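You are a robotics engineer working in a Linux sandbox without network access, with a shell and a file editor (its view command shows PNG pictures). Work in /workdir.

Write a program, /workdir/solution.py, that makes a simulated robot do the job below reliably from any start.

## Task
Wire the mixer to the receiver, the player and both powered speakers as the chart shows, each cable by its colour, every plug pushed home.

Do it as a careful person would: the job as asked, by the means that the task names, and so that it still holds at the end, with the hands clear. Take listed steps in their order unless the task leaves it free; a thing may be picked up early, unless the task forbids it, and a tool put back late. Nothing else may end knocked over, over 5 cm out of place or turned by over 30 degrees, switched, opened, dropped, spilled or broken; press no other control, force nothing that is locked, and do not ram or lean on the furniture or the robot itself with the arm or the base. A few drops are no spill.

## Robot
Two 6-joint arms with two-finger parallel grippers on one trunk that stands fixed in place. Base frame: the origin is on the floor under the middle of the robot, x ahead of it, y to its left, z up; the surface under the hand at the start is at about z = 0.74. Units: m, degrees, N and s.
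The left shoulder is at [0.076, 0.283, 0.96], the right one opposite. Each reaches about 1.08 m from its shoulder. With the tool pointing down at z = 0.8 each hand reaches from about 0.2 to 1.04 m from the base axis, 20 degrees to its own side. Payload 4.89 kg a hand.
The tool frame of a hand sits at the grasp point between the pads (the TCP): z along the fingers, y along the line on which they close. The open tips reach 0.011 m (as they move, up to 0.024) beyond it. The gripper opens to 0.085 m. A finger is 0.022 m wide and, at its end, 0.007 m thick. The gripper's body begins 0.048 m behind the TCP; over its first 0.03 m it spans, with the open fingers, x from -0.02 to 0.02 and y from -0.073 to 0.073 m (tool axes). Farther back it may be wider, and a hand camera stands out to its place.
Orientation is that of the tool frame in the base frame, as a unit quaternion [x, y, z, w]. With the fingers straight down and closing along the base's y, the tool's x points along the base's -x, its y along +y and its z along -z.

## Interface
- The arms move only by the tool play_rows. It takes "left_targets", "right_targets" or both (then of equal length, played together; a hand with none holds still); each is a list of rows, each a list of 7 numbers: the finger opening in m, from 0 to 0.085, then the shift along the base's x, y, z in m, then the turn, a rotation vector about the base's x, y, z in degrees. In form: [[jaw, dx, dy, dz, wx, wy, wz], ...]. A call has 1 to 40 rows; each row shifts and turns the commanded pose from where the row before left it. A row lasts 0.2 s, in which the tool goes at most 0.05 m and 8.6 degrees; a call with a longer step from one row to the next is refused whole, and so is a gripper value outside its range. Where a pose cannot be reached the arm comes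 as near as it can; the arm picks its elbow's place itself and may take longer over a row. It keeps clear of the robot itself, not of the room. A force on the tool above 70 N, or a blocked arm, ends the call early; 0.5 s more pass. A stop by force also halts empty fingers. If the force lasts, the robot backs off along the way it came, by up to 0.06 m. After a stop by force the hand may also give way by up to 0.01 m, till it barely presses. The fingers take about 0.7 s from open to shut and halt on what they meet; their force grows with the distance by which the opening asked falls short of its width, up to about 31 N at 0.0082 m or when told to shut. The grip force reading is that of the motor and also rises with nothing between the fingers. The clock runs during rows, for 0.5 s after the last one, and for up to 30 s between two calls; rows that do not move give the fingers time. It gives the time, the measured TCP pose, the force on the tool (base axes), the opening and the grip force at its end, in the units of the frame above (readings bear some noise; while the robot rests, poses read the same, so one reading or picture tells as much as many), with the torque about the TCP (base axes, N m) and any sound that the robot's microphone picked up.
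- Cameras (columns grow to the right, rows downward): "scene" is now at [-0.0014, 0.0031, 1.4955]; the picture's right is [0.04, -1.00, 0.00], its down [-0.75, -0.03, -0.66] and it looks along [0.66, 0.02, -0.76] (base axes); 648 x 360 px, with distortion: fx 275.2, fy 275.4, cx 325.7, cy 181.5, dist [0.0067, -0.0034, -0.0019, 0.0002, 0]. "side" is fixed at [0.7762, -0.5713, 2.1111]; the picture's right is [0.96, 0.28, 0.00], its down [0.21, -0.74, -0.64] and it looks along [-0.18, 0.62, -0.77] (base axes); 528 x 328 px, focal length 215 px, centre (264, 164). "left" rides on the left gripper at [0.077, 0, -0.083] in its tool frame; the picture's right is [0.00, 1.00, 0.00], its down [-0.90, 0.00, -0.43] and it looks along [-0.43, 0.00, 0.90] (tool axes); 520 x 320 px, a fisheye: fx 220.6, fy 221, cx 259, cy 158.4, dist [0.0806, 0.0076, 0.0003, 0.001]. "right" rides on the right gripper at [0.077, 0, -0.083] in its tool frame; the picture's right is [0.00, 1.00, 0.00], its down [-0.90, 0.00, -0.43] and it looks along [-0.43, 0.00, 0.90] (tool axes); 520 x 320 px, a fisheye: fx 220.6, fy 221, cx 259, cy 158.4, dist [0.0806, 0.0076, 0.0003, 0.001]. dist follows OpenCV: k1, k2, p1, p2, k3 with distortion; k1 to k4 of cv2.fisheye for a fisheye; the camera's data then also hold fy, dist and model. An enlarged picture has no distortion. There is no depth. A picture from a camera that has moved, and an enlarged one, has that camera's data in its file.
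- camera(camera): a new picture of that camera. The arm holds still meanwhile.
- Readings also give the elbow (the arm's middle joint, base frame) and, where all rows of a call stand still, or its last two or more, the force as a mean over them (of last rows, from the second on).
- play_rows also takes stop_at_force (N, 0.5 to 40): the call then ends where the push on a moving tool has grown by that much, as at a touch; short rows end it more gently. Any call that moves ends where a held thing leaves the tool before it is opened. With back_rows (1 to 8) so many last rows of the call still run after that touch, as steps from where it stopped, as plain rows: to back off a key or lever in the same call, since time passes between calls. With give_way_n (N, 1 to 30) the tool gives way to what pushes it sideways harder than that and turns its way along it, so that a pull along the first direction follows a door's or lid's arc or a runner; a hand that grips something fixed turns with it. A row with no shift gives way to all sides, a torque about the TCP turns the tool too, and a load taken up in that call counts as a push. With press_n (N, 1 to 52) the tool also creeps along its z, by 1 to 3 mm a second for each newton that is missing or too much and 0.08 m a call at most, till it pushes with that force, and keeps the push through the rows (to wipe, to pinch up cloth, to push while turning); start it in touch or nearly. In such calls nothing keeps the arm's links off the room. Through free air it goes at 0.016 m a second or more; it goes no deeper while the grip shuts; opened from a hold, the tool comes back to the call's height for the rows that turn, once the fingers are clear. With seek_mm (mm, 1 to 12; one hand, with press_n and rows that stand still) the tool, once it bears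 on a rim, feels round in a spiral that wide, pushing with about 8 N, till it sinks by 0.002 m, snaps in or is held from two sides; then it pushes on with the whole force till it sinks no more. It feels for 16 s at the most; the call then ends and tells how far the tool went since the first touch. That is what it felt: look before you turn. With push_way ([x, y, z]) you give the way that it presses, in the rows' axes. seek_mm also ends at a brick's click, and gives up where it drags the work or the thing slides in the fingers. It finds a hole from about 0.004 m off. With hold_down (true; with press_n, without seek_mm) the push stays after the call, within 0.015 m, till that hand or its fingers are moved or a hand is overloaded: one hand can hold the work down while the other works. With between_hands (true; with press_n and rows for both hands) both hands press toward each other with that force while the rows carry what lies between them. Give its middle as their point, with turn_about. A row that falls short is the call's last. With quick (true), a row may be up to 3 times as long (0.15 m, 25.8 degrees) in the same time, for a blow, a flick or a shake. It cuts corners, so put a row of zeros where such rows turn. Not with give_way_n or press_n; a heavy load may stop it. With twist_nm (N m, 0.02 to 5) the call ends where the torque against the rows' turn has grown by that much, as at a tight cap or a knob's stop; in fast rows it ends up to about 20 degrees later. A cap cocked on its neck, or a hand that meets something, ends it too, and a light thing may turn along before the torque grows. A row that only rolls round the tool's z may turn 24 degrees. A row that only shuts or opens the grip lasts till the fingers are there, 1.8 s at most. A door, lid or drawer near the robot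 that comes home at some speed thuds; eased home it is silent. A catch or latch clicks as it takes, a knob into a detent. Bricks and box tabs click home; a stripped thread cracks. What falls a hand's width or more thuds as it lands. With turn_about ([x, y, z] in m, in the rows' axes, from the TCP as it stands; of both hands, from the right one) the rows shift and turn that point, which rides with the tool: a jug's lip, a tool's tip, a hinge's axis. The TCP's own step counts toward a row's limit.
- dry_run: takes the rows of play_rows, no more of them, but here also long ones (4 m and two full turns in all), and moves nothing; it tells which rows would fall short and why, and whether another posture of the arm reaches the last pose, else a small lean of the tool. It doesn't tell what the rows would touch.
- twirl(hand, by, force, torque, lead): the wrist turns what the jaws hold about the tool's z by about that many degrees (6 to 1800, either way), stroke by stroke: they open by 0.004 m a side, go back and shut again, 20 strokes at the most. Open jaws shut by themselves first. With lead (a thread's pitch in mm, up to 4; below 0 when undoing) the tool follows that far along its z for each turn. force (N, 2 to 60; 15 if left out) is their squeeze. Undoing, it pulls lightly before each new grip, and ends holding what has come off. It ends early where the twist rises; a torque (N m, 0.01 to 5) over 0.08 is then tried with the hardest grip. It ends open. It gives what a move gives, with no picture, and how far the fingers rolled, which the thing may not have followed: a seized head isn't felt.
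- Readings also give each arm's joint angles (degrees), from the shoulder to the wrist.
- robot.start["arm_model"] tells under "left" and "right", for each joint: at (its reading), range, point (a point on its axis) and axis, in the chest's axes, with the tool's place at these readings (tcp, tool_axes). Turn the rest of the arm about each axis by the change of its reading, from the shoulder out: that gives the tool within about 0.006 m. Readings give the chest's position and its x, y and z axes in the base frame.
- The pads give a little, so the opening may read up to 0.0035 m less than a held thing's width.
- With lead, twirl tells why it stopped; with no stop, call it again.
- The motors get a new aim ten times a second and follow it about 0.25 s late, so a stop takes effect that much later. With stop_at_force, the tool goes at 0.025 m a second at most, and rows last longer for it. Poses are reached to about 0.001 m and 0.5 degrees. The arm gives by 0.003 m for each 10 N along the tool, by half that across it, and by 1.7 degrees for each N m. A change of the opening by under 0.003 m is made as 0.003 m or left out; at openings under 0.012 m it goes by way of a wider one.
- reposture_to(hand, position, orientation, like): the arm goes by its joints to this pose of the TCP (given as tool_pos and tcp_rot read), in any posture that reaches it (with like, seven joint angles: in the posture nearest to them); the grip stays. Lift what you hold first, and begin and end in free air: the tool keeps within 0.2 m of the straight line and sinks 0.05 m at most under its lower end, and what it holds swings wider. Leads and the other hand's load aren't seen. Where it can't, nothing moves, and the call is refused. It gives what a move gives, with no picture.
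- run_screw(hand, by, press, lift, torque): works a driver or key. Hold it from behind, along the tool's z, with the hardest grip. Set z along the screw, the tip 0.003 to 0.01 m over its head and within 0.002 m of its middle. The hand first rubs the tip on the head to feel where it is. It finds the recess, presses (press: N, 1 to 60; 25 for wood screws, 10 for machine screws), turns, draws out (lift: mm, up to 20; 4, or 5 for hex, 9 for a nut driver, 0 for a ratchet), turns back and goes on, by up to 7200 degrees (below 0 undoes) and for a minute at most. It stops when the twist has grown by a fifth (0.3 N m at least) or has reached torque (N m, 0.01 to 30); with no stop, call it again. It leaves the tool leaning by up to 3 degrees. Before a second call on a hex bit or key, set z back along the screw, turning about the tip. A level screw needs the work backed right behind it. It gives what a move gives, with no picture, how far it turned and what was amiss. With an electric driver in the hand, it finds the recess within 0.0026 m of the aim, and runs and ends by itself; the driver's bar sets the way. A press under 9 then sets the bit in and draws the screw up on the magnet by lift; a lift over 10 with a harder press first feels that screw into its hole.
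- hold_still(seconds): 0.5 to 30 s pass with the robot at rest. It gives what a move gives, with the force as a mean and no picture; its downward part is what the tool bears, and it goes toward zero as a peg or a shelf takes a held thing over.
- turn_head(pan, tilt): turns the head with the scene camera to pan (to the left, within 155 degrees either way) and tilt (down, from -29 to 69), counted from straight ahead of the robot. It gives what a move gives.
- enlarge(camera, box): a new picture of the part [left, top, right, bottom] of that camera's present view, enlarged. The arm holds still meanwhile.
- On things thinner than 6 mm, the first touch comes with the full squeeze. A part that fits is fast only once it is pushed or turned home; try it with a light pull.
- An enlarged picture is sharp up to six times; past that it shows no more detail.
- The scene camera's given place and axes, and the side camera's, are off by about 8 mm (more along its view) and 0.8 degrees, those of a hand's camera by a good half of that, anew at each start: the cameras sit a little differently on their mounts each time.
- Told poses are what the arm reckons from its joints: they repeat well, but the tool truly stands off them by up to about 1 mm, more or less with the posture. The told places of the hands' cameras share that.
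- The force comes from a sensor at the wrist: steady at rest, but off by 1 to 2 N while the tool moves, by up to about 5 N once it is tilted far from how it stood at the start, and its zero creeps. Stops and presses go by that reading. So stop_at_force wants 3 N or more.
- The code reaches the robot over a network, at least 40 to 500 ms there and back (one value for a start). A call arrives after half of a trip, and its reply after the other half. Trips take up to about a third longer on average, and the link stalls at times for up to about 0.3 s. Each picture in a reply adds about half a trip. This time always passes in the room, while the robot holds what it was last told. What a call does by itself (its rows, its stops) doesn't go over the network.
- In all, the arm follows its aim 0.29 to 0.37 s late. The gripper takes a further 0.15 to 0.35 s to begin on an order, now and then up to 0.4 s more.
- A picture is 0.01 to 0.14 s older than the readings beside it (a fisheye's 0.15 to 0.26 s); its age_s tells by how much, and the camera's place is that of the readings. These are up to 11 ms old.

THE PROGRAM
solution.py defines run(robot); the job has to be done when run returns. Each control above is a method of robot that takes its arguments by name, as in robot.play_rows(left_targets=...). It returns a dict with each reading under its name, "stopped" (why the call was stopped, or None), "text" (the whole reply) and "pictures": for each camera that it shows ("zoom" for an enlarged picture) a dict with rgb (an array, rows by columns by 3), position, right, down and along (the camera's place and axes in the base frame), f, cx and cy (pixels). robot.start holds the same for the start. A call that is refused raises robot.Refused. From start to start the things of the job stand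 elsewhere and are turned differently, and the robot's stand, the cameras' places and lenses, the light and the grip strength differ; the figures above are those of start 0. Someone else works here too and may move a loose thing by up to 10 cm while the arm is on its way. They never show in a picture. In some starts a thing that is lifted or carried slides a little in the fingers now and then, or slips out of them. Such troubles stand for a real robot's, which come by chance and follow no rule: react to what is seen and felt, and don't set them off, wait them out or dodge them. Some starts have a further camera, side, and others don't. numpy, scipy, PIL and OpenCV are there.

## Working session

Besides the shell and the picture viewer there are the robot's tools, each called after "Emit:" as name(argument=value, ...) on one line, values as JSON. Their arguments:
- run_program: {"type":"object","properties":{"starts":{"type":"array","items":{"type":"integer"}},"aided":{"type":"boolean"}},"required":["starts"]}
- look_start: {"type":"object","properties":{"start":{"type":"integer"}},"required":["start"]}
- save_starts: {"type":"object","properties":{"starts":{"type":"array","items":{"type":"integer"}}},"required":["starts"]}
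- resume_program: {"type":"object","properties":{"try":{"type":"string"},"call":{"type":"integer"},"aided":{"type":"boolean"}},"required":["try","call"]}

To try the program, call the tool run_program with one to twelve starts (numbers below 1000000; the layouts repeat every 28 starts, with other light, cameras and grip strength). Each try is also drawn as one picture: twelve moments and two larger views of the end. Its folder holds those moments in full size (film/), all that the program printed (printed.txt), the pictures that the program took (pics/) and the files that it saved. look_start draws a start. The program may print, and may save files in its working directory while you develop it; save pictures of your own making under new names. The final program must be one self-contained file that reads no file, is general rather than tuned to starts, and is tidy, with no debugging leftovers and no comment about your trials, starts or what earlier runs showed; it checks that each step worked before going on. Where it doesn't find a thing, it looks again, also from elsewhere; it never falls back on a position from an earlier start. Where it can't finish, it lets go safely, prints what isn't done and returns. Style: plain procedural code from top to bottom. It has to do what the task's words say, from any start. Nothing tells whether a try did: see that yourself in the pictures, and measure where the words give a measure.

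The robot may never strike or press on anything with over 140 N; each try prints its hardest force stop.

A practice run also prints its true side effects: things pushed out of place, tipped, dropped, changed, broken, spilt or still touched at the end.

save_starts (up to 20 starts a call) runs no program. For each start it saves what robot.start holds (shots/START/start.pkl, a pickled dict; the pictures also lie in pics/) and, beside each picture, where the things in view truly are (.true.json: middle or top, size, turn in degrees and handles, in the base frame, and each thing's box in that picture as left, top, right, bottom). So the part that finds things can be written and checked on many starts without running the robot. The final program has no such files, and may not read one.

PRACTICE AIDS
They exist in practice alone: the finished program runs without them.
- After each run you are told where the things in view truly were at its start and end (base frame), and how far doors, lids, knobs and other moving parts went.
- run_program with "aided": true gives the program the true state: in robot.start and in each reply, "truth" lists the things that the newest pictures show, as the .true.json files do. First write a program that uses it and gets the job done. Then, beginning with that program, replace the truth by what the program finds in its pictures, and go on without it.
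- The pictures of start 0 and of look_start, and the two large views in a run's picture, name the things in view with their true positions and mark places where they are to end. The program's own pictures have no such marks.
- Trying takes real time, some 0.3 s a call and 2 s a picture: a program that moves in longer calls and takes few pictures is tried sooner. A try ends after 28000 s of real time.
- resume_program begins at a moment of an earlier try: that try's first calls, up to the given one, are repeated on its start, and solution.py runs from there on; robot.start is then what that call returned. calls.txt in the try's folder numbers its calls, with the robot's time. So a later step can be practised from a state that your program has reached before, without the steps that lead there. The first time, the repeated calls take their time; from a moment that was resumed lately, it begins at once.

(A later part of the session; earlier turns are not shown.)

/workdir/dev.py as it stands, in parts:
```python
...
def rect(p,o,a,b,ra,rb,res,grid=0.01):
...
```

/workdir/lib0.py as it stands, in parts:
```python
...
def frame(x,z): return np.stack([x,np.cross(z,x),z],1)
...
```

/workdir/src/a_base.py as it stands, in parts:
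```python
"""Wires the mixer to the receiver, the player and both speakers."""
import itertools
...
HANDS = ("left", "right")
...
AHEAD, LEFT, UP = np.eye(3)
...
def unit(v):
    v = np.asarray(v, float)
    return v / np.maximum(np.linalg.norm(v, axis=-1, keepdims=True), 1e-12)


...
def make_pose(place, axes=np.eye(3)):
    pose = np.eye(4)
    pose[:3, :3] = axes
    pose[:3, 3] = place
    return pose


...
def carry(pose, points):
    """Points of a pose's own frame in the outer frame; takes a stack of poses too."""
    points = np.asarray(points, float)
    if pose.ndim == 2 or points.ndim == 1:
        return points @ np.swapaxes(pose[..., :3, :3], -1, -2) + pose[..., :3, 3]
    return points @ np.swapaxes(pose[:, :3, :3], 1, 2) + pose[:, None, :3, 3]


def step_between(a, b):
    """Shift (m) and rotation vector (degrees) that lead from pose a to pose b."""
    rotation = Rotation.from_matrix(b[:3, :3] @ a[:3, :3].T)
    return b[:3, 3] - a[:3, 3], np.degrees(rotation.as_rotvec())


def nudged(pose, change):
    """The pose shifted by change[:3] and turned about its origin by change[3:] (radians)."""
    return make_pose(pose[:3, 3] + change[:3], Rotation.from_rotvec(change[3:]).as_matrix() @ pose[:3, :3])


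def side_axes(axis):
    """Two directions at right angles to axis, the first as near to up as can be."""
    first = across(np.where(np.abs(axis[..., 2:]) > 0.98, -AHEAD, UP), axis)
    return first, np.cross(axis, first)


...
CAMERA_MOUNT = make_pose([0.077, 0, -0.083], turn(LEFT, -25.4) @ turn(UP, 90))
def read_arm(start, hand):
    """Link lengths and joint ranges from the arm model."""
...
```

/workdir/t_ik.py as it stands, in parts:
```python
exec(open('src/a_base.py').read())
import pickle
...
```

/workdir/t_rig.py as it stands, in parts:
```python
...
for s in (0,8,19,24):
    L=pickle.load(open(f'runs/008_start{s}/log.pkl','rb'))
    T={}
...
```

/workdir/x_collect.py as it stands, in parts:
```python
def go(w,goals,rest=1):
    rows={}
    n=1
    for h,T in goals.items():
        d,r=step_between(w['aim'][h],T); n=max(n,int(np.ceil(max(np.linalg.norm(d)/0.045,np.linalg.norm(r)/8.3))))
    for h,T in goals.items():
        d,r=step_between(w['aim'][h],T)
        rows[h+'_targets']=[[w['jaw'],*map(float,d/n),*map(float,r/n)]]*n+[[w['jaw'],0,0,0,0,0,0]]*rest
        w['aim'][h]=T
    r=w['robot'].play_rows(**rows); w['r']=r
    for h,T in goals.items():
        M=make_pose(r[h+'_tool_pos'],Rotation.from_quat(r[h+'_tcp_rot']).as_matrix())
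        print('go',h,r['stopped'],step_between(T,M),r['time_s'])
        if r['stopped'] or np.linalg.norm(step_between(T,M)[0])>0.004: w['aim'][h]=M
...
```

View /workdir/v/m1.png

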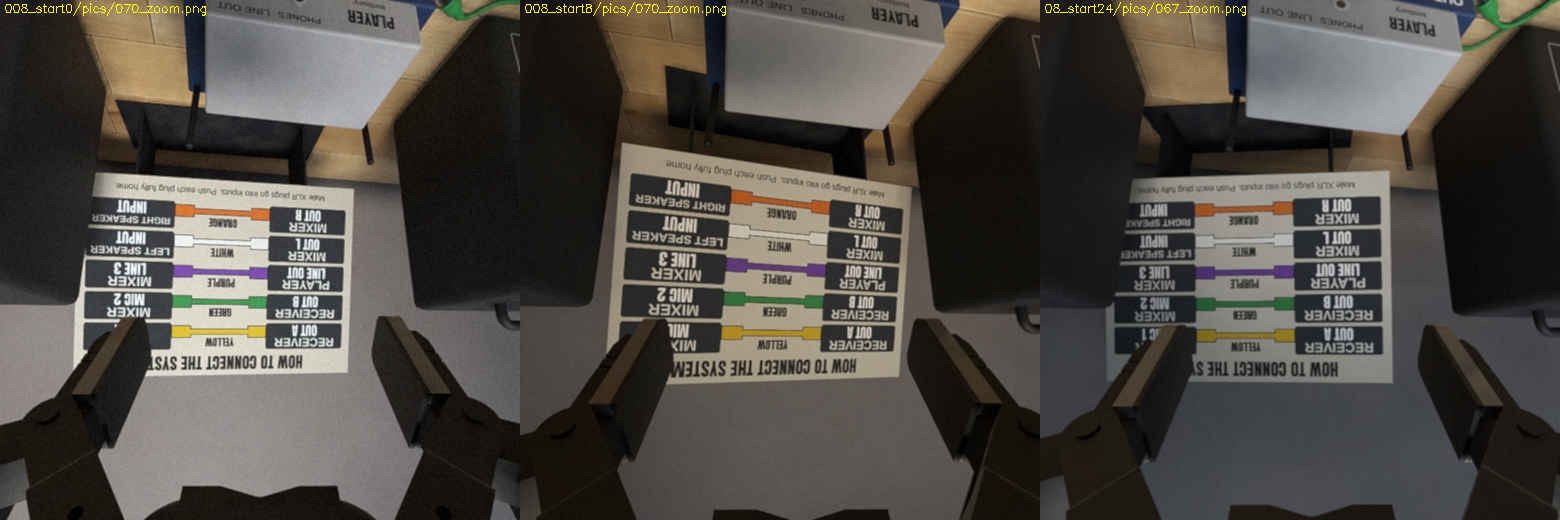

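```bash
cd /workdir && cat > logs.py <<'E'
import pickle,numpy as np,cv2
np.set_printoptions(precision=4, suppress=True, linewidth=200)
def load(d):
    L=pickle.load(open(f'runs/{d}/log.pkl','rb'))
    for n,kw,r in L:
        if r:
            for p in r['pictures'].values(): p['rgb']=cv2.imdecode(p['rgb'],cv2.IMREAD_COLOR)
    return L
def tagged(L):
    out=[];tag=None;last=None
    for i,(n,kw,r) in enumerate(L):
        if n=='note': tag=kw
        elif n in('camera','enlarge'):
            p=list(r['pictures'].values())[0]; out.append((tag[0],kw['camera'],p,last,r))
        elif r and 'left_tool_pos' in r: last=r
    return out
def grid(ims,cols,out,scale=1):
    ims=[cv2.resize(i,None,fx=scale,fy=scale,interpolation=cv2.INTER_AREA) if scale!=1 else i for i in ims]
    ims=[np.dstack([i]*3) if i.ndim==2 else i for i in ims]
    H=max(i.shape[0] for i in ims);W=max(i.shape[1] for i in ims)
    M=np.zeros((-(-len(ims)//cols)*H,cols*W,3),np.uint8)
    for k,i in enumerate(ims): M[k//cols*H:k//cols*H+i.shape[0],k%cols*W:k%cols*W+i.shape[1]]=i
    cv2.imwrite(out,M[:,:,::-1])
E
cat > t1.py <<'E'
from logs import *; from dev import *
L=load('008_start0'); O=L[1][1][1]; T=tagged(L)
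print({k:(v if k!='rgb' else v.shape) for k,v in T[1][2].items()}); print({k:(v if k!='rgb' else v.shape) for k,v in T[0][2].items()})
print(L[0][2]['arm_model']['left']['range'],L[0][2]['arm_model']['right']['range'])
ims=[]
for tag,h,p,last,r in T:
    p={k:(np.array(v) if isinstance(v,list) else v) for k,v in p.items()}
    if tag=='cal': ims.append(rect(p,[O[0],O[1],0.787],[0,-1,0],[-1,0,0],(-.13,.13),(-.05,.13),0.0004,0)[:,:,::-1])
grid(ims,3,'v/m1.png')
E
python3 t1.py
```

```text
{'position': array([ 0.5284, -0.3127,  1.0773]), 'right': array([-0.499 ,  0.8666,  0.0026]), 'down': array([0.8121, 0.4665, 0.3508]), 'along': array([ 0.3028,  0.1771, -0.9364]), 'f': 220.6, 'cx': 259.0, 'cy': 158.4, 'fy': 221.0, 'dist': array([0.0806, 0.0076, 0.0003, 0.001 ]), 'model': 'fisheye', 'age_s': 0.245, 'rgb': (320, 520, 3)}
{'position': array([0.508 , 0.0884, 1.0365]), 'right': array([ 0.8654,  0.5011, -0.0025]), 'down': array([ 0.4843, -0.835 ,  0.2612]), 'along': array([ 0.1288, -0.2271, -0.9653]), 'f': 502.8, 'cx': 261.3, 'cy': 260.9, 'age_s': 0.229, 'rgb': (520, 520, 3)}
[[-170.0, 170.0], [-95.0, 112.0], [0.0, 0.0], [2.0, 164.0], [-66.0, 273.0], [-170.0, 170.0], [-175.0, 175.0]] [[-170.0, 170.0], [-95.0, 112.0], [0.0, 0.0], [2.0, 164.0], [-66.0, 273.0], [-170.0, 170.0], [-175.0, 175.0]]
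```

View /workdir/v/m1.png

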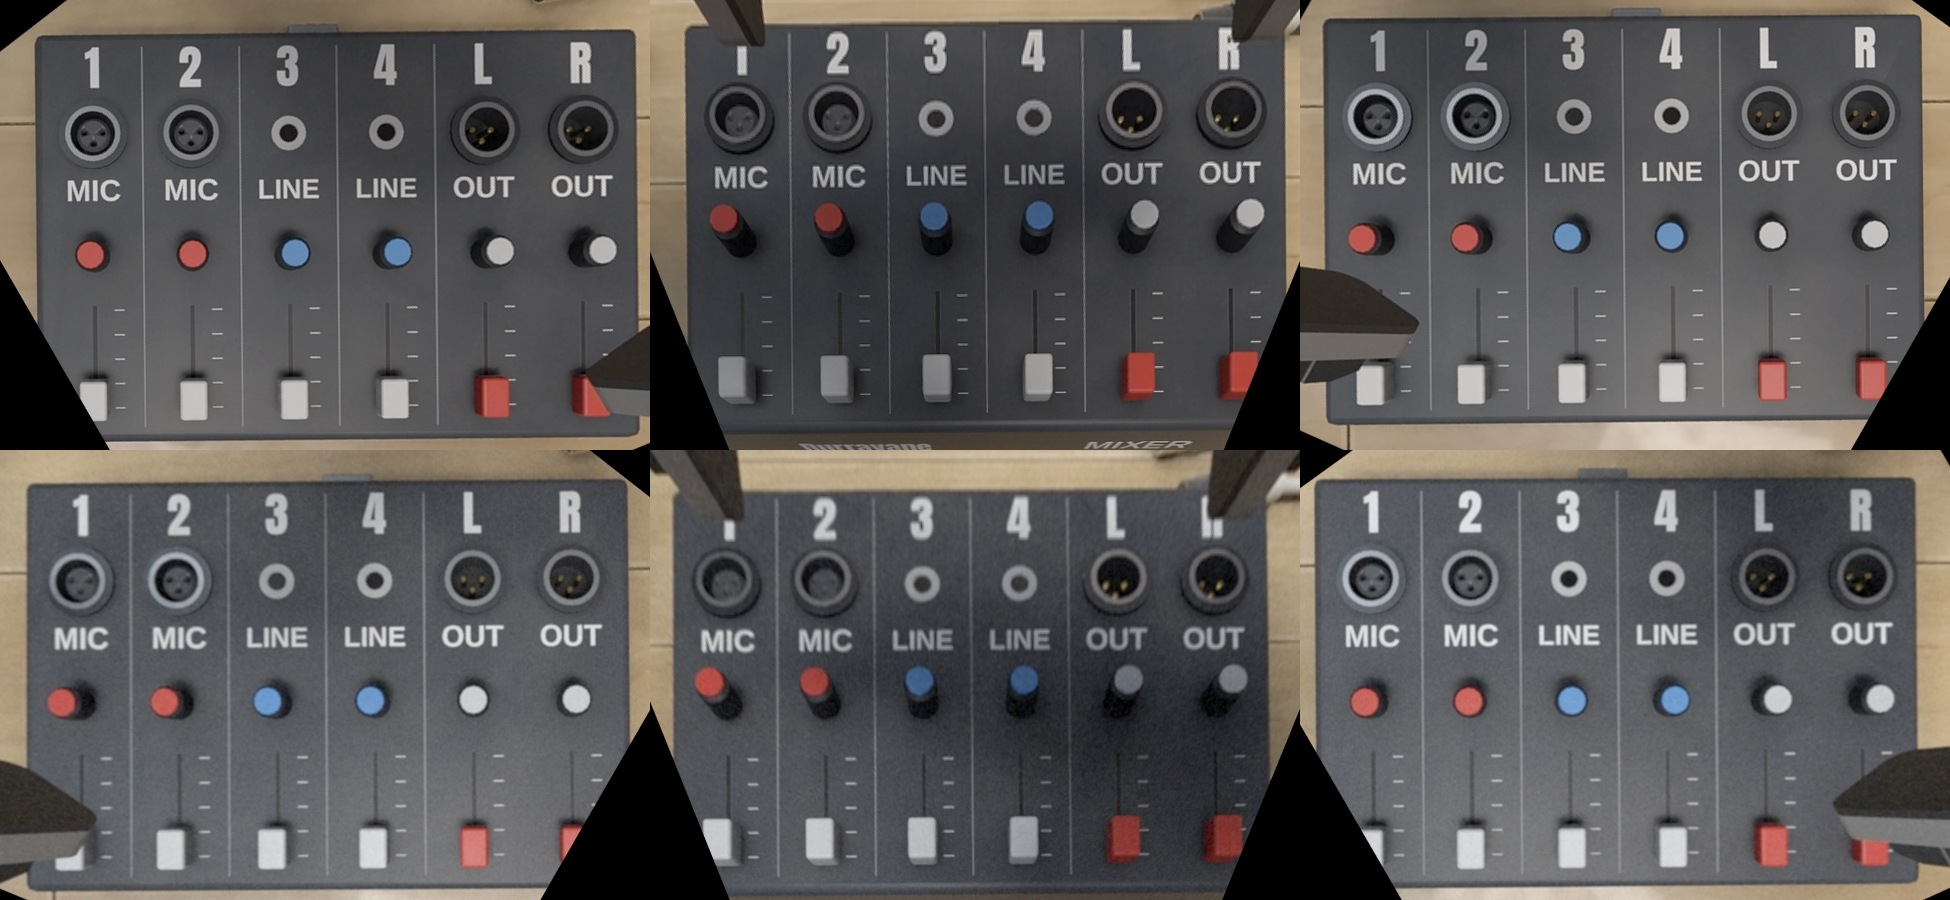

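```bash
cd /workdir && cat > src/b_rig.py <<'E'


# ---------------------------------------------------------------- the equipment

# What the chart shows: for each cable its output socket and its input socket.
WIRING = {"purple": ("LINE OUT", "LINE 3"), "green": ("OUT B", "MIC 2"), "yellow": ("OUT A", "MIC 1"),
          "orange": ("OUT R", "right INPUT"), "white": ("OUT L", "left INPUT")}

# Round marks as inner radius, outer radius and radius of the dark ground about the bright ring.
RINGS = {"xlr": (0.0088, 0.0112, 0.0135), "jack": (0.0037, 0.007, 0.01), "hole": (0.0037, 0.007, 0.0065),
         "knob": (0.0, 0.0055, 0.008), "dial": (0.0, 0.0095, 0.013)}

# Each device: where to look for it from the mixer, the way its panel faces, its marks and its boxes.
SPEAKER_BOXES = [((0.001, -0.125, -0.105), (0.2, 0.065, 0.26)), ((-0.024, -0.016, 0.068), (0.0, 0.016, 0.1)),
                 ((-0.012, -0.072, 0.068), (0.0, -0.048, 0.1))]
DEVICES = {
    "mixer": {"near": (0, 0, 0), "faces": UP,
              "marks": {"MIC 1": ("xlr", (0, 0.1, 0)), "MIC 2": ("xlr", (0, 0.06, 0)),
                        "LINE 3": ("jack", (0, 0.02, -0.001)), "LINE 4": ("jack", (0, -0.02, -0.001)),
                        "OUT L": ("xlr", (0, -0.06, 0)), "OUT R": ("xlr", (0, -0.1, 0)),
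                        **{f"knob {k}": ("knob", (-0.048, 0.1 - 0.04 * k, 0.012)) for k in range(6)}},
              "boxes": [((-0.123, -0.122, -0.05), (0.041, 0.122, -0.002)), ((-0.014, -0.114, -0.01), (0.014, 0.114, 0)),
                        ((-0.117, -0.108, -0.01), (-0.041, 0.108, 0.013))]},
    "receiver": {"near": (0.146, -0.003, 0.011), "faces": -AHEAD,
                 "marks": {"OUT A": ("xlr", (0, 0.047, 0)), "OUT B": ("xlr", (0, 0, 0))},
                 "boxes": [((0.001, -0.121, -0.06), (0.14, 0.079, 0.035)), ((0.105, -0.121, 0), (0.14, 0.079, 0.2))]},
    "player": {"near": (0.15, -0.08, 0.062), "faces": -AHEAD,
               "marks": {"LINE OUT": ("hole", (0, 0, 0)), "PHONES": ("hole", (0, 0.04, 0))},
               "boxes": [((0.001, -0.028, -0.02), (0.1, 0.138, 0.026))]},
    "left speaker": {"near": (0.201, 0.325, 0.057), "faces": -AHEAD, "boxes": SPEAKER_BOXES,
                     "marks": {"left INPUT": ("xlr", (0, 0, 0)), "left LINK": ("xlr", (0, -0.06, 0))}},
    "right speaker": {"near": (0.201, -0.325, 0.057), "faces": -AHEAD, "boxes": SPEAKER_BOXES,
                      "marks": {"right INPUT": ("xlr", (0, 0, 0)), "right LINK": ("xlr", (0, -0.06, 0))}},
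}
HOME_OF = {mark: name for name, device in DEVICES.items() for mark in device["marks"]}


def device_pose(world, name):
    """Where the device was seen, or else where to look for it."""
    if name in world["devices"]:
        return world["devices"][name]
    return world["devices"]["mixer"] @ make_pose(DEVICES[name]["near"])


def socket_of(world, name):
    """The middle of a socket's mouth and the way into it."""
    device, pose = DEVICES[HOME_OF[name]], device_pose(world, HOME_OF[name])
    return carry(pose, device["marks"][name][1]), -pose[:3, :3] @ device["faces"]


# ---------------------------------------------------------------- pictures

def read_picture(picture, hand):
    told = make_pose(picture["position"], np.stack([picture[k] for k in ("right", "down", "along")], 1))
    return {"rgb": np.asarray(picture["rgb"], np.float32), "hand": hand, "told": told,
            "focal": np.array([picture["f"], picture.get("fy", picture["f"])]),
            "centre": np.array([picture["cx"], picture["cy"]]) - 0.5,
            "fisheye": picture["dist"] if picture.get("model") == "fisheye" else None}


def camera_pose(world, view):
    return view["told"] @ world["mount"][view["hand"]]


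def to_pixels(view, local):
    """Pixel places of points given in the camera's frame."""
    if view["fisheye"] is None:
        scale = 1 / np.maximum(local[..., 2], 1e-6)
    else:
        radius = np.hypot(local[..., 0], local[..., 1]) + 1e-9
        angle = np.arctan2(radius, local[..., 2])
        scale = angle * np.polyval([*view["fisheye"][::-1], 1], angle ** 2) / radius
    return view["centre"] + view["focal"] * local[..., :2] * scale[..., None]


def project(world, view, points):
    return to_pixels(view, carry(np.linalg.inv(camera_pose(world, view)), points))


def sample(image, pixels):
    """The image's values at a two-dimensional array of pixel places; zero outside it."""
    return cv2.remap(image, np.clip(pixels, -9, 9999).astype(np.float32), None, cv2.INTER_LINEAR)


def plane_grid(middle, first, second, half, pitch):
    """A square of points; the rows run along first, the columns along second."""
    steps = np.arange(-round(half / pitch), round(half / pitch) + 1) * pitch
    return middle + steps[:, None, None] * first + steps[None, :, None] * second


def ring_template(kind, pitch):
    inner, outer, ground = RINGS[kind]
    radius = np.linalg.norm(plane_grid(0, AHEAD, LEFT, ground, pitch), axis=-1)
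    bright = np.clip((outer - radius) / pitch / 2 + 0.5, 0, 1)
    if inner:
        bright *= np.clip((radius - inner) / pitch / 2 + 0.5, 0, 1)
    return bright.astype(np.float32), ((radius <= ground) & (radius >= inner - 0.003)).astype(np.float32)


def peak_of(score):
    """Row and column of the highest value, to a fraction of a cell."""
    row, column = np.unravel_index(np.argmax(score), score.shape)
    rows, columns = np.indices(score.shape)
    weight = np.maximum(score - 0.85 * score.max(), 0) * (np.hypot(rows - row, columns - column) < 4) + 1e-12
    return np.array([np.average(rows, weights=weight), np.average(columns, weights=weight)])


def find_marks(world, view, name, reach):
    """Sightings (device, mark, view, ray) of a device's marks within reach of where they are expected."""
    device, pose, pitch = DEVICES[name], device_pose(world, name), 0.0005
    first, second = side_axes(pose[:3, :3] @ device["faces"])
    bright = np.sqrt(view["rgb"].max(-1))
    scores = {}
    for mark, (kind, place) in device["marks"].items():
        template, mask = ring_template(kind, pitch)
        half = (round(reach / pitch) + len(template) // 2) * pitch
        patch = sample(bright, project(world, view, plane_grid(carry(pose, place), first, second, half, pitch)))
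        score = cv2.matchTemplate(patch, template, cv2.TM_CCOEFF_NORMED, mask=mask)
        scores[mark] = np.where(np.abs(score) <= 1, score, 0).astype(np.float32)
    together = sum(cv2.dilate(score, np.ones((7, 7))) + 0.1 * score for score in scores.values())
    row, column = np.unravel_index(np.argmax(together), together.shape)
    rows, columns = np.indices(together.shape)
    sightings = []
    for mark, score in scores.items():
        score = score * (np.hypot(rows - row, columns - column) < 9)
        if score.max() > (0.62 if device["marks"][mark][0] == "xlr" else 0.8):
            a, b = (peak_of(score) - len(score) // 2) * pitch
            point = carry(pose, device["marks"][mark][1]) + a * first + b * second
            sightings.append((name, mark, view, unit(carry(np.linalg.inv(camera_pose(world, view)), point))))
    return sightings if len(sightings) >= max(2, len(scores) // 2) else []
E
cat > t2.py <<'E'
exec(open('src/a_base.py').read()+open('src/b_rig.py').read())
from logs import *
import sys
S=[];meta={}
for si,s in enumerate((0,8,19,24)):
    L=load(f'008_start{s}'); O=L[1][1][1]
    world={'devices':{'mixer':make_pose([O[0],O[1],0.788])},'mount':{h:np.eye(4) for h in HANDS}}
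    for tag,h,p,last,r in tagged(L):
        v=read_picture(p,h); v['s']=si; v['O']=O; v['tag']=tag
        v['tool']=make_pose(last[h+'_tool_pos'],Rotation.from_quat(last[h+'_tcp_rot']).as_matrix())@CAMERA_MOUNT
        for d in {'cal':['mixer','receiver'],'rack':['receiver','player'],'speaker':[h+' speaker']}.get(tag,[]):
            f=find_marks(world,v,d,0.02); print(s,tag,h,d,len(f),end=' | '); S+=f
print()
marks=list(HOME_OF)
X0=np.array([np.array(DEVICES[HOME_OF[m]]['near'])+DEVICES[HOME_OF[m]]['marks'][m][1]+[0,0,.788] for m in marks])
mi=np.array([marks.index(s[1]) for s in S]); ci=np.array([s[2]['s']*2+(s[2]['hand']=='right') for s in S]); rays=np.array([s[3] for s in S]); O=np.array([s[2]['O']*[1,1,0] for s in S])
for key in ('told','tool'):
    Ti=np.linalg.inv(np.array([s[2][key] for s in S]))
    def res(x):
        M=np.linalg.inv(np.array([nudged(np.eye(4),c) for c in x[:48].reshape(8,6)])); X=X0+x[48:].reshape(-1,3)
        T=M[ci]@Ti; l=np.einsum('nij,nj->ni',T[:,:3,:3],X[mi]+O)+T[:,:3,3]
        return np.r_[np.cross(l,rays).ravel()/0.0005,(x[:48].reshape(8,6)/([.005]*3+[.01]*3)).ravel()]
    r=least_squares(res,np.zeros(48+X0.size),loss='soft_l1')
    print(key,'rms mm',np.sqrt(np.mean(r.fun[:-48]**2)*3)*.5); print(r.x[:48].reshape(8,6)*([1000]*3+[57.3]*3))
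    for m,x in zip(marks,X0+r.x[48:].reshape(-1,3)): print('  ',m,x)
E
python3 t2.py
```

```text
0 cal left mixer 12 | 0 cal left receiver 0 | 0 cal left mixer 12 | 0 cal left receiver 2 | 0 rack left receiver 2 | 0 rack left player 2 | 0 cal left mixer 12 | 0 cal left receiver 0 | 0 speaker right right speaker 2 | 0 rack left receiver 2 | 0 rack left player 2 | 0 speaker left left speaker 2 | 0 cal right mixer 12 | 0 cal right receiver 0 | 0 cal right mixer 12 | 0 cal right receiver 2 | 0 rack right receiver 2 | 0 rack right player 2 | 0 cal right mixer 12 | 0 cal right receiver 0 | 0 speaker left left speaker 2 | 0 rack right receiver 2 | 0 rack right player 2 | 0 speaker right right speaker 2 | 8 cal left mixer 12 | 8 cal left receiver 0 | 8 cal left mixer 11 | 8 cal left receiver 2 | 8 rack left receiver 2 | 8 rack left player 0 | 8 cal left mixer 12 | 8 cal left receiver 0 | 8 speaker right right speaker 2 | 8 rack left receiver 2 | 8 rack left player 2 | 8 speaker left left speaker 2 | 8 cal right mixer 12 | 8 cal right receiver 0 | 8 cal right mixer 12 | 8 cal right receiver 2 | 8 rack right receiver 2 | 8 rack right player 2 | 8 cal right mixer 12 | 8 cal right receiver 0 | 8 speaker left left speaker 2 | 8 rack right receiver 2 | 8 rack right player 2 | 8 speaker right right speaker 2 | 19 cal left mixer 7 | 19 cal left receiver 0 | 19 cal left mixer 6 | 19 cal left receiver 2 | 19 rack left receiver 2 | 19 rack left player 2 | 19 cal left mixer 7 | 19 cal left receiver 0 | 19 speaker right right speaker 2 | 19 rack left receiver 0 | 19 rack left player 2 | 19 speaker left left speaker 0 | 19 cal right mixer 12 | 19 cal right receiver 0 | 19 cal right mixer 11 | 19 cal right receiver 2 | 19 rack right receiver 2 | 19 rack right player 2 | 19 cal right mixer 12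 | 19 cal right receiver 0 | 19 speaker left left speaker 2 | 19 rack right receiver 2 | 19 rack right player 2 | 19 speaker right right speaker 2 | 24 cal left mixer 12 | 24 cal left receiver 0 | 24 cal left mixer 12 | 24 cal left receiver 2 | 24 rack left receiver 2 | 24 rack left player 2 | 24 cal left mixer 12 | 24 cal left receiver 0 | 24 speaker right right speaker 2 | 24 rack left receiver 2 | 24 rack left player 2 | 24 speaker left left speaker 2 | 24 cal right mixer 12 | 24 cal right receiver 0 | 24 cal right mixer 12 | 24 cal right receiver 2 | 24 rack right receiver 2 | 24 rack right player 2 | 24 cal right mixer 12 | 24 cal right receiver 0 | 24 speaker left left speaker 2 | 24 rack right receiver 2 | 24 rack right player 2 | 24 speaker right right speaker 2 | 
told rms mm 0.5100567149876314
[[ 4.9939 -2.0309 -7.9875  0.253  -0.2403  0.4204]
 [ 0.8551  0.5924 -5.5885 -0.2368 -0.5195  0.2973]
 [-1.7059  5.8468 -6.7848  0.3814 -0.2652  0.1916]
 [-3.9966  0.7074  1.4034  0.0088  0.1427 -0.0062]
 [ 1.48    1.8223 11.1911  0.423  -0.0962  0.0409]
 [ 0.2536  2.5114 -9.028   0.1042 -0.2016  0.3246]
 [ 5.5799  2.9875 -3.0457 -0.0603 -0.3015 -0.2768]
 [-2.2816  0.5108 -3.8404  0.6485  0.2559  0.02  ]]
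   MIC 1 [0.0001 0.1005 0.7895]
   MIC 2 [0.0001 0.0603 0.7895]
   LINE 3 [0.0002 0.0202 0.7871]
   LINE 4 [ 0.0002 -0.0199  0.7871]
   OUT L [ 0.0001 -0.0599  0.7896]
   OUT R [ 0.0002 -0.1001  0.7895]
   knob 0 [-0.0501  0.1005  0.7997]
   knob 1 [-0.05    0.0603  0.7995]
   knob 2 [-0.0501  0.0202  0.7996]
   knob 3 [-0.05   -0.0199  0.7995]
   knob 4 [-0.05   -0.0601  0.7995]
   knob 5 [-0.05   -0.1002  0.7995]
   OUT A [0.1445 0.0473 0.7998]
   OUT B [ 0.1445 -0.0027  0.7998]
   LINE OUT [ 0.1469 -0.0827  0.8529]
   PHONES [ 0.1471 -0.0407  0.8528]
   left INPUT [0.1992 0.3252 0.8457]
   left LINK [0.1993 0.2653 0.8457]
   right INPUT [ 0.1994 -0.325   0.8457]
   right LINK [ 0.1994 -0.385   0.8457]
tool rms mm 0.37677983642772844
[[ 5.2796 -2.5103 -7.4576  0.2012 -0.3211  0.4674]
 [ 0.8336  0.4668 -5.0929 -0.3184 -0.4315  0.1983]
 [-1.8881  4.9435 -6.3556  0.0669 -0.2801  0.2332]
 [-3.8005  0.5483  2.0805 -0.2197  0.1531 -0.1099]
 [ 1.195   1.6777 11.6924  0.2224 -0.0882  0.2791]
 [ 0.6905  2.4633 -8.7038 -0.0897 -0.2501  0.3457]
 [ 6.1666  2.2691 -2.4164 -0.2486 -0.3792 -0.2318]
 [-2.3805  0.458  -3.0765  0.542   0.2096  0.0023]]
   MIC 1 [0.0004 0.1004 0.7888]
   MIC 2 [0.0004 0.0603 0.7889]
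   LINE 3 [0.0003 0.0201 0.7867]
   LINE 4 [ 0.0003 -0.02    0.7867]
   OUT L [ 0.0003 -0.0601  0.789 ]
   OUT R [ 0.0002 -0.1002  0.789 ]
   knob 0 [-0.0499  0.1005  0.7989]
   knob 1 [-0.0499  0.0603  0.7989]
   knob 2 [-0.0499  0.0202  0.799 ]
   knob 3 [-0.05  -0.02   0.799]
   knob 4 [-0.05   -0.0601  0.7989]
   knob 5 [-0.05   -0.1002  0.799 ]
   OUT A [0.1443 0.047  0.7997]
   OUT B [ 0.1443 -0.0029  0.7998]
   LINE OUT [ 0.1465 -0.0827  0.8529]
   PHONES [ 0.1467 -0.0409  0.8528]
   left INPUT [0.2009 0.3248 0.8451]
   left LINK [0.2006 0.2647 0.8453]
   right INPUT [ 0.2002 -0.325   0.8455]
   right LINK [ 0.2003 -0.3851  0.8456]
```

```bash
cd /workdir && python3 - <<'E'
import re
s=open('src/b_rig.py').read()
s=s.replace('(0, 0.02, -0.001)','(0, 0.02, -0.0023)').replace('(0, -0.02, -0.001)','(0, -0.02, -0.0023)').replace('(-0.048, 0.1 - 0.04 * k, 0.012)','(-0.05, 0.1 - 0.04 * k, 0.01)')
s=s.replace('(0.146, -0.003, 0.011)','(0.145, -0.003, 0.01)').replace('(0, 0.047, 0)','(0, 0.05, 0)').replace('(0.15, -0.08, 0.062)','(0.147, -0.083, 0.063)').replace('(0, 0.04, 0)','(0, 0.042, 0)')
s=s.replace('(0.201, 0.325, 0.057)','(0.2, 0.325, 0.056)').replace('(0.201, -0.325, 0.057)','(0.2, -0.325, 0.056)')
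open('src/b_rig.py','w').write(s)
s=open('t2.py').read().replace('.788','.789')
s=s.replace("print(s,tag,h,d,len(f),end=' | '); ","")
s=s.replace("        for d in {","        a,b=step_between(v['tool'],v['told'])\n        for w in (.25,.5): v[w]=nudged(v['tool'],np.r_[a,np.radians(b)]*w)\n        v['p']=nudged(v['tool'],np.r_[a,0,0,0]); v['r']=nudged(v['tool'],np.r_[0,0,0,np.radians(b)]); D.append(np.r_[step_between(np.eye(4),np.linalg.inv(v['tool'])@v['told'])])\n        for d in {").replace("('told','tool')","('told','tool',.25,.5,'p','r')").replace("S=[];","S=[];D=[];")
s=s.replace("; print(r.x[:48].reshape(8,6)*([1000]*3+[57.3]*3))","").replace("print('  ',m,x)","print('  ',m,x) if key==.25 else 0")
s+="print(np.mean(D,0),np.std(D,0))\nprint(last['text'])"
open('t2.py','w').write(s)
E
python3 t2.py; grep '^go' runs/008_start0/printed.txt | head -8
```

```text
told rms mm 0.5139321807159503
tool rms mm 0.3799145241496099
0.25 rms mm 0.3676635164300022
   MIC 1 [0.0004 0.1005 0.7889]
   MIC 2 [0.0003 0.0603 0.789 ]
   LINE 3 [0.0003 0.0201 0.7867]
   LINE 4 [ 0.0003 -0.02    0.7867]
   OUT L [ 0.0003 -0.0601  0.7891]
   OUT R [ 0.0003 -0.1002  0.7891]
   knob 0 [-0.0499  0.1005  0.7989]
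   knob 1 [-0.0499  0.0604  0.7989]
   knob 2 [-0.05    0.0202  0.7991]
   knob 3 [-0.05   -0.0199  0.7991]
   knob 4 [-0.0499 -0.0601  0.799 ]
   knob 5 [-0.05   -0.1003  0.7991]
   OUT A [0.1443 0.047  0.7998]
   OUT B [ 0.1443 -0.0029  0.7998]
   LINE OUT [ 0.1465 -0.0827  0.8529]
   PHONES [ 0.1468 -0.0408  0.8528]
   left INPUT [0.2004 0.3249 0.8453]
   left LINK [0.2003 0.2649 0.8454]
   right INPUT [ 0.1999 -0.325   0.8456]
   right LINK [ 0.2    -0.385   0.8457]
0.5 rms mm 0.3901997500019349
p rms mm 0.5058606651104769
r rms mm 0.47461331428158965
[-0.      0.0002  0.0001 -0.071   0.0245 -0.0111] [0.0004 0.0003 0.0002 0.0827 0.0862 0.0779]
time_s: 34.7
left_tool_pos: [0.574, 0.4899, 0.9569]
left_tcp_rot: [-0.001, 0.976, -0.002, 0.216]
left_ft_force: [1.2, 0.4, -0.3]
left_torque: [0.0, 0.15, -0.03]
left_width: 0.0851
left_grasp_force: 0.0
left_joint angles: [-28.5, -0.2, 0.0, 129.2, 151.3, 78.2, -26.1]
left_elbow: [0.0621, 0.413, 1.3849]
right_tool_pos: [0.7086, 0.0485, 1.1099]
right_tcp_rot: [-0.08, 0.903, 0.036, 0.42]
right_ft_force: [-0.1, 0.2, 0.0]
right_torque: [0.0, 0.02, -0.07]
right_width: 0.0851
right_grasp_force: 0.1
right_joint angles: [31.0, 27.1, 0.0, 84.8, 159.9, 106.0, 13.8]
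right_elbow: [0.223, -0.3138, 1.3378]
right joints allow a turn about the tool's z of: [160.0, -190.0]
chest position: [-0.0, -0.0, 0.9601]
chest axes: [[1.0, 0.0, 0.0], [0.0, 1.0, 0.0], [0.0, 0.0, 1.0]]
go right None (array([ 0.0002, -0.0005, -0.0004]), array([ 0.1438,  0.0228, -0.0692])) 1.8
go left None (array([ 0.    , -0.0009, -0.0007]), array([ 0.1815,  0.2359, -0.122 ])) 4.7
go right None (array([-0.0002, -0.0003, -0.0002]), array([ 0.058 , -0.1188, -0.1737])) 4.7
go left None (array([-0.0005, -0.0002,  0.0002]), array([0.1136, 0.1816, 0.015 ])) 11.1
go right None (array([-0.0001, -0.0009,  0.0001]), array([-0.1661,  0.0583, -0.3387])) 11.1
go left None (array([ 0.0005, -0.0003,  0.0007]), array([-0.1567, -0.0849,  0.1835])) 17.1
go right None (array([-0.0003, -0.001 ,  0.0006]), array([ 0.3357, -0.07  ,  0.0744])) 17.1
go left None (array([ 0.    , -0.0006,  0.0006]), array([-0.0546, -0.0464,  0.2387])) 24.8
```

```bash
cd /workdir && python3 - <<'E'
s=open('src/b_rig.py').read()
a=s.index('def read_picture'); b=s.index('def to_pixels')
s=s[:a]+'''def read_view(picture, hand, tool):
    """A hand camera's picture with its lens data and the tool pose that it was taken from."""
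    return {"rgb": np.asarray(picture["rgb"], np.float32), "hand": hand, "tool": tool,
            "focal": np.array([picture["f"], picture.get("fy", picture["f"])]),
            "centre": np.array([picture["cx"], picture["cy"]]) - 0.5,
            "fisheye": picture["dist"] if picture.get("model") == "fisheye" else None}


def camera_pose(world, view):
    return view["tool"] @ world["mount"][view["hand"]]


'''+s[b:]
s=s.replace("np.ones((7, 7))","np.ones((spread, spread))").replace("columns - column) < 9)","columns - column) < spread)").replace("    together = sum(","    spread = 2 * round(reach / pitch / 5) + 5\n    together = sum(")
s+='''

def adjust(world, sightings):
    """Fits the cameras' mounts and the devices' places to all sightings; returns the usual miss in m."""
    names = sorted({sighting[0] for sighting in sightings})
    poses = [device_pose(world, name) for name in names]
    device = [names.index(name) for name, _, _, _ in sightings]
    camera = [HANDS.index(view["hand"]) for _, _, view, _ in sightings]
    places = np.array([[*DEVICES[name]["marks"][mark][1], 1] for name, mark, _, _ in sightings])
    tools = np.array([view["tool"] for _, _, view, _ in sightings])
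    rays = np.array([ray for _, _, _, ray in sightings])
    doubt = np.array([0.005, 0.005, 0.008, 0.008, 0.008, 0.008] * 2 + [0.05, 0.05, 0.05, 0.02] * len(names))

    def unpack(x):
        x = x * doubt
        mounts = [world["told mount"][hand] @ nudged(np.eye(4), c) for hand, c in zip(HANDS, x[:12].reshape(2, 6))]
        devices = [nudged(pose, np.r_[c[:3], 0, 0, c[3]]) for pose, c in zip(poses, x[12:].reshape(-1, 4))]
        return np.array(mounts), np.array(devices)

    def misses(x):
        mounts, devices = unpack(x)
        local = np.linalg.inv(tools @ mounts[camera]) @ devices[device] @ places[:, :, None]
        return np.cross(local[:, :3, 0], rays)

    best = least_squares(lambda x: np.r_[misses(x).ravel() / 0.0005, x], np.zeros(len(doubt)), loss="soft_l1").x
    mounts, devices = unpack(best)
    world["mount"] = dict(zip(HANDS, mounts))
    world["devices"].update(zip(names, devices))
    return np.median(np.linalg.norm(misses(best), axis=1))


def balance_colours(world, sightings):
    """Sets each camera's colour gains so that the mixer's white knobs and jack rings come out grey."""
    for hand in HANDS:
        whites = []
        for name, mark, view, _ in sightings:
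            if view["hand"] == hand and mark in ("knob 4", "knob 5", "LINE 3", "LINE 4"):
                grid = plane_grid(socket_of(world, mark)[0], AHEAD, LEFT, 0.005, 0.0005)
                pixels = sample(view["rgb"], project(world, view, grid)).reshape(-1, 3)
                pixels = pixels[pixels.sum(1) >= np.median(pixels.sum(1))]
                whites.append(pixels[pixels.max(1) <= max(245, pixels.max(1).min())].mean(0))
        world["gains"][hand] = 1 / np.median([white / white.mean() for white in whites], 0)
'''
open('src/b_rig.py','w').write(s)
E
cat > w8.py <<'E'
import glob
exec(''.join(open(f).read() for f in sorted(glob.glob('src/*.py'))))
from logs import *
def world8(s):
    L=load(f'008_start{s}'); O=L[1][1][1]
    world={'devices':{'mixer':make_pose([O[0],O[1],0.789])},'mount':{h:CAMERA_MOUNT for h in HANDS},'told mount':{h:CAMERA_MOUNT for h in HANDS},'gains':{},'seated':{},'O':O}
    world['arms']={h:read_arm(L[0][2],h) for h in HANDS}
    V=[];TR={}
    for tag,h,p,last,r in tagged(L):
        T={k:make_pose(last[k+'_tool_pos'],Rotation.from_quat(last[k+'_tcp_rot']).as_matrix()) for k in HANDS}
        v=read_view(p,h,T[h]); v['tag']=tag; V.append(v); v['hands']={k:(T[k],0.085) for k in HANDS}
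        for t in r['truth']: TR[(t['name'],tuple(np.round(t['centre'],2)))]=t
    for reach in (0.025,0.008):
        S=[]
        for v in V:
            for d in {'cal':['mixer'],'rack':['receiver','player'],'speaker':[v['hand']+' speaker']}.get(v['tag'],[]): S+=find_marks(world,v,d,reach)
        m=adjust(world,S)
    balance_colours(world,S)
    P=[]
    for t in TR.values():
        if 'plug' in t['name']:
            col=t['name'].split()[0]; c=np.array(t['centre']); K=np.array([u for u in TR.values() if u['name']==col+' cable'][0]['corners'])
            e=K[np.argmin(np.linalg.norm(K-c,axis=1))]; d=unit(c-e)
            P.append({'colour':col,'name':t['name'],'axis':d,'tip':c+d*t['size'][2]/2})
    return world,V,P,S,m
if __name__=='__main__':
  for s in (0,8,19,24):
    world,V,P,S,m=world8(s); print(s,len(S),m,world['gains'])
    for n,T in world['devices'].items(): print('   ',n,(T[:3,3]-[*world['O'][:2],.789]-DEVICES[n]['near'])*1000,np.degrees(T[1,0]).round(2))
    for h in HANDS:
      for col in list(WIRING)+['wood']:
        px=[]
        for v in V:
            if v['hand']!=h or v['fisheye'] is not None: continue
            for p in P:
                if p['colour']==col or col=='wood':
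                    g=plane_grid(p['tip']-p['axis']*(0.045 if p['colour']=='purple' else 0.028)+(p['axis']*.06 if col=='wood' else 0),p['axis'],np.cross(UP,p['axis']),0.005,0.001)
                    if carry(np.linalg.inv(camera_pose(world,v)),p['tip'])@[0,1,-.15]>0: continue
                    q=sample(v['rgb'],project(world,v,g)).reshape(-1,3)*world['gains'][h]
                    if q.min()>0: px.append(q)
        if px:
            q=np.concatenate(px).astype(np.float32); hsv=cv2.cvtColor(q[None]/255,cv2.COLOR_RGB2HSV)[0]
            print('    ',h,col,len(px),np.percentile(hsv,[10,50,90],axis=0).T.round(2).tolist())
E
python3 w8.py
```

```text
0 96 0.0002362886209907596 {'left': array([0.9885, 1.0027, 1.0092], dtype=float32), 'right': array([1.0169, 1.0021, 0.9829], dtype=float32)}
    mixer [0.0371 0.3247 0.6862] 0.03
    left speaker [0.3844 0.4331 0.4507] 0.03
    player [-0.327   0.4817  1.0701] 0.12
    receiver [-0.669   0.3323  1.0887] -0.01
    right speaker [ 2.2317 -0.0601  0.6721] 0.13
     left purple 9 [[267.06, 268.08, 271.12], [0.42, 0.56, 0.58], [0.34, 0.44, 0.51]]
     left green 2 [[123.89, 130.85, 132.46], [0.5, 0.54, 0.57], [0.29, 0.37, 0.44]]
     left yellow 6 [[46.39, 47.56, 48.33], [0.6, 0.75, 0.84], [0.54, 0.61, 0.69]]
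     left white 1 [[38.47, 41.96, 49.65], [0.04, 0.06, 0.09], [0.37, 0.64, 0.73]]
     left wood 23 [[34.5, 36.13, 37.41], [0.33, 0.38, 0.42], [0.5, 0.54, 0.63]]
     right orange 4 [[22.17, 23.22, 24.06], [0.69, 0.8, 0.84], [0.58, 0.73, 0.8]]
     right white 3 [[31.68, 38.31, 46.06], [0.06, 0.09, 0.15], [0.46, 0.62, 0.83]]
     right wood 15 [[33.54, 35.93, 49.8], [0.1, 0.36, 0.4], [0.24, 0.66, 0.75]]
8 94 0.00019842408301593993 {'left': array([0.944 , 0.998 , 1.0656], dtype=float32), 'right': array([0.9592, 0.9966, 1.0491], dtype=float32)}
    mixer [ 0.3483  0.1148 -0.7311] -0.03
    left speaker [ 2.0564 -0.4598 -0.2096] -0.15
    player [ 0.9297 -0.2027 -0.3257] -0.03
    receiver [ 1.3534  0.0133 -0.7581] 0.02
    right speaker [0.2731 1.4832 0.0386] 0.43
     left purple 10 [[268.24, 270.13, 273.25], [0.41, 0.53, 0.56], [0.4, 0.52, 0.6]]
     left green 3 [[123.12, 126.84, 129.11], [0.39, 0.52, 0.58], [0.37, 0.48, 0.55]]
     left yellow 8 [[45.64, 46.85, 47.73], [0.59, 0.75, 0.85], [0.63, 0.72, 0.8]]
     left wood 26 [[31.79, 35.51, 126.82], [0.36, 0.41, 0.56], [0.3, 0.62, 0.7]]
     right orange 8 [[21.08, 22.78, 23.95], [0.69, 0.79, 0.85], [0.53, 0.62, 0.68]]
     right white 8 [[39.59, 43.76, 48.04], [0.07, 0.08, 0.1], [0.63, 0.7, 0.76]]
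     right wood 17 [[31.85, 34.07, 36.1], [0.36, 0.41, 0.46], [0.41, 0.61, 0.69]]
19 96 0.00012154939553387059 {'left': array([1.0779, 0.978 , 0.9528], dtype=float32), 'right': array([0.968 , 1.0016, 1.0336], dtype=float32)}
    mixer [-0.0123 -0.1232  0.5271] -0.07
    left speaker [-0.3523 -0.1371  0.7677] -0.03
    player [0.3862 0.0605 0.5642] 0.07
    receiver [-0.6109  0.0359  0.9587] -0.05
    right speaker [ 1.1692 -0.289  -0.3903] 0.06
     left purple 11 [[267.32, 268.29, 269.68], [0.44, 0.54, 0.56], [0.38, 0.56, 0.64]]
     left green 2 [[125.47, 129.62, 131.57], [0.36, 0.52, 0.59], [0.47, 0.58, 0.65]]
     left yellow 12 [[47.01, 48.0, 48.58], [0.63, 0.74, 0.82], [0.67, 0.75, 0.85]]
     left wood 23 [[33.67, 35.44, 37.4], [0.35, 0.41, 0.43], [0.4, 0.6, 0.7]]
     right orange 2 [[23.66, 24.47, 25.13], [0.7, 0.78, 0.82], [0.88, 0.95, 0.97]]
     right white 8 [[35.39, 41.98, 49.11], [0.05, 0.07, 0.1], [0.7, 0.83, 0.93]]
     right wood 18 [[30.18, 34.06, 211.71], [0.3, 0.39, 0.56], [0.29, 0.67, 0.82]]
24 96 0.0004296548545089134 {'left': array([1.0188, 0.9967, 0.9848], dtype=float32), 'right': array([1.0158, 1.0028, 0.9819], dtype=float32)}
    mixer [ 0.2089 -0.0357 -0.1838] -0.01
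    left speaker [ 1.6817 -0.0953 -0.5968] 0.0
    player [0.0137 0.3261 0.4396] 0.35
    receiver [-0.5373 -0.0753  0.3436] 0.1
    right speaker [-0.7775 -0.3285  0.5417] -0.12
     left purple 8 [[267.99, 269.07, 271.36], [0.4, 0.55, 0.58], [0.37, 0.58, 0.67]]
     left green 2 [[126.15, 131.44, 133.4], [0.47, 0.54, 0.58], [0.28, 0.39, 0.49]]
     left yellow 7 [[45.66, 46.98, 48.08], [0.57, 0.74, 0.82], [0.62, 0.74, 0.82]]
     left wood 24 [[31.25, 34.62, 221.58], [0.1, 0.34, 0.43], [0.13, 0.39, 0.7]]
     right green 3 [[27.99, 131.73, 223.93], [0.04, 0.43, 0.59], [0.24, 0.49, 0.56]]
     right orange 5 [[20.5, 21.83, 23.37], [0.55, 0.71, 0.82], [0.62, 0.74, 0.83]]
     right white 10 [[36.95, 40.52, 44.32], [0.07, 0.07, 0.09], [0.64, 0.74, 0.82]]
     right wood 21 [[31.86, 34.8, 220.59], [0.09, 0.38, 0.47], [0.11, 0.5, 0.71]]
```

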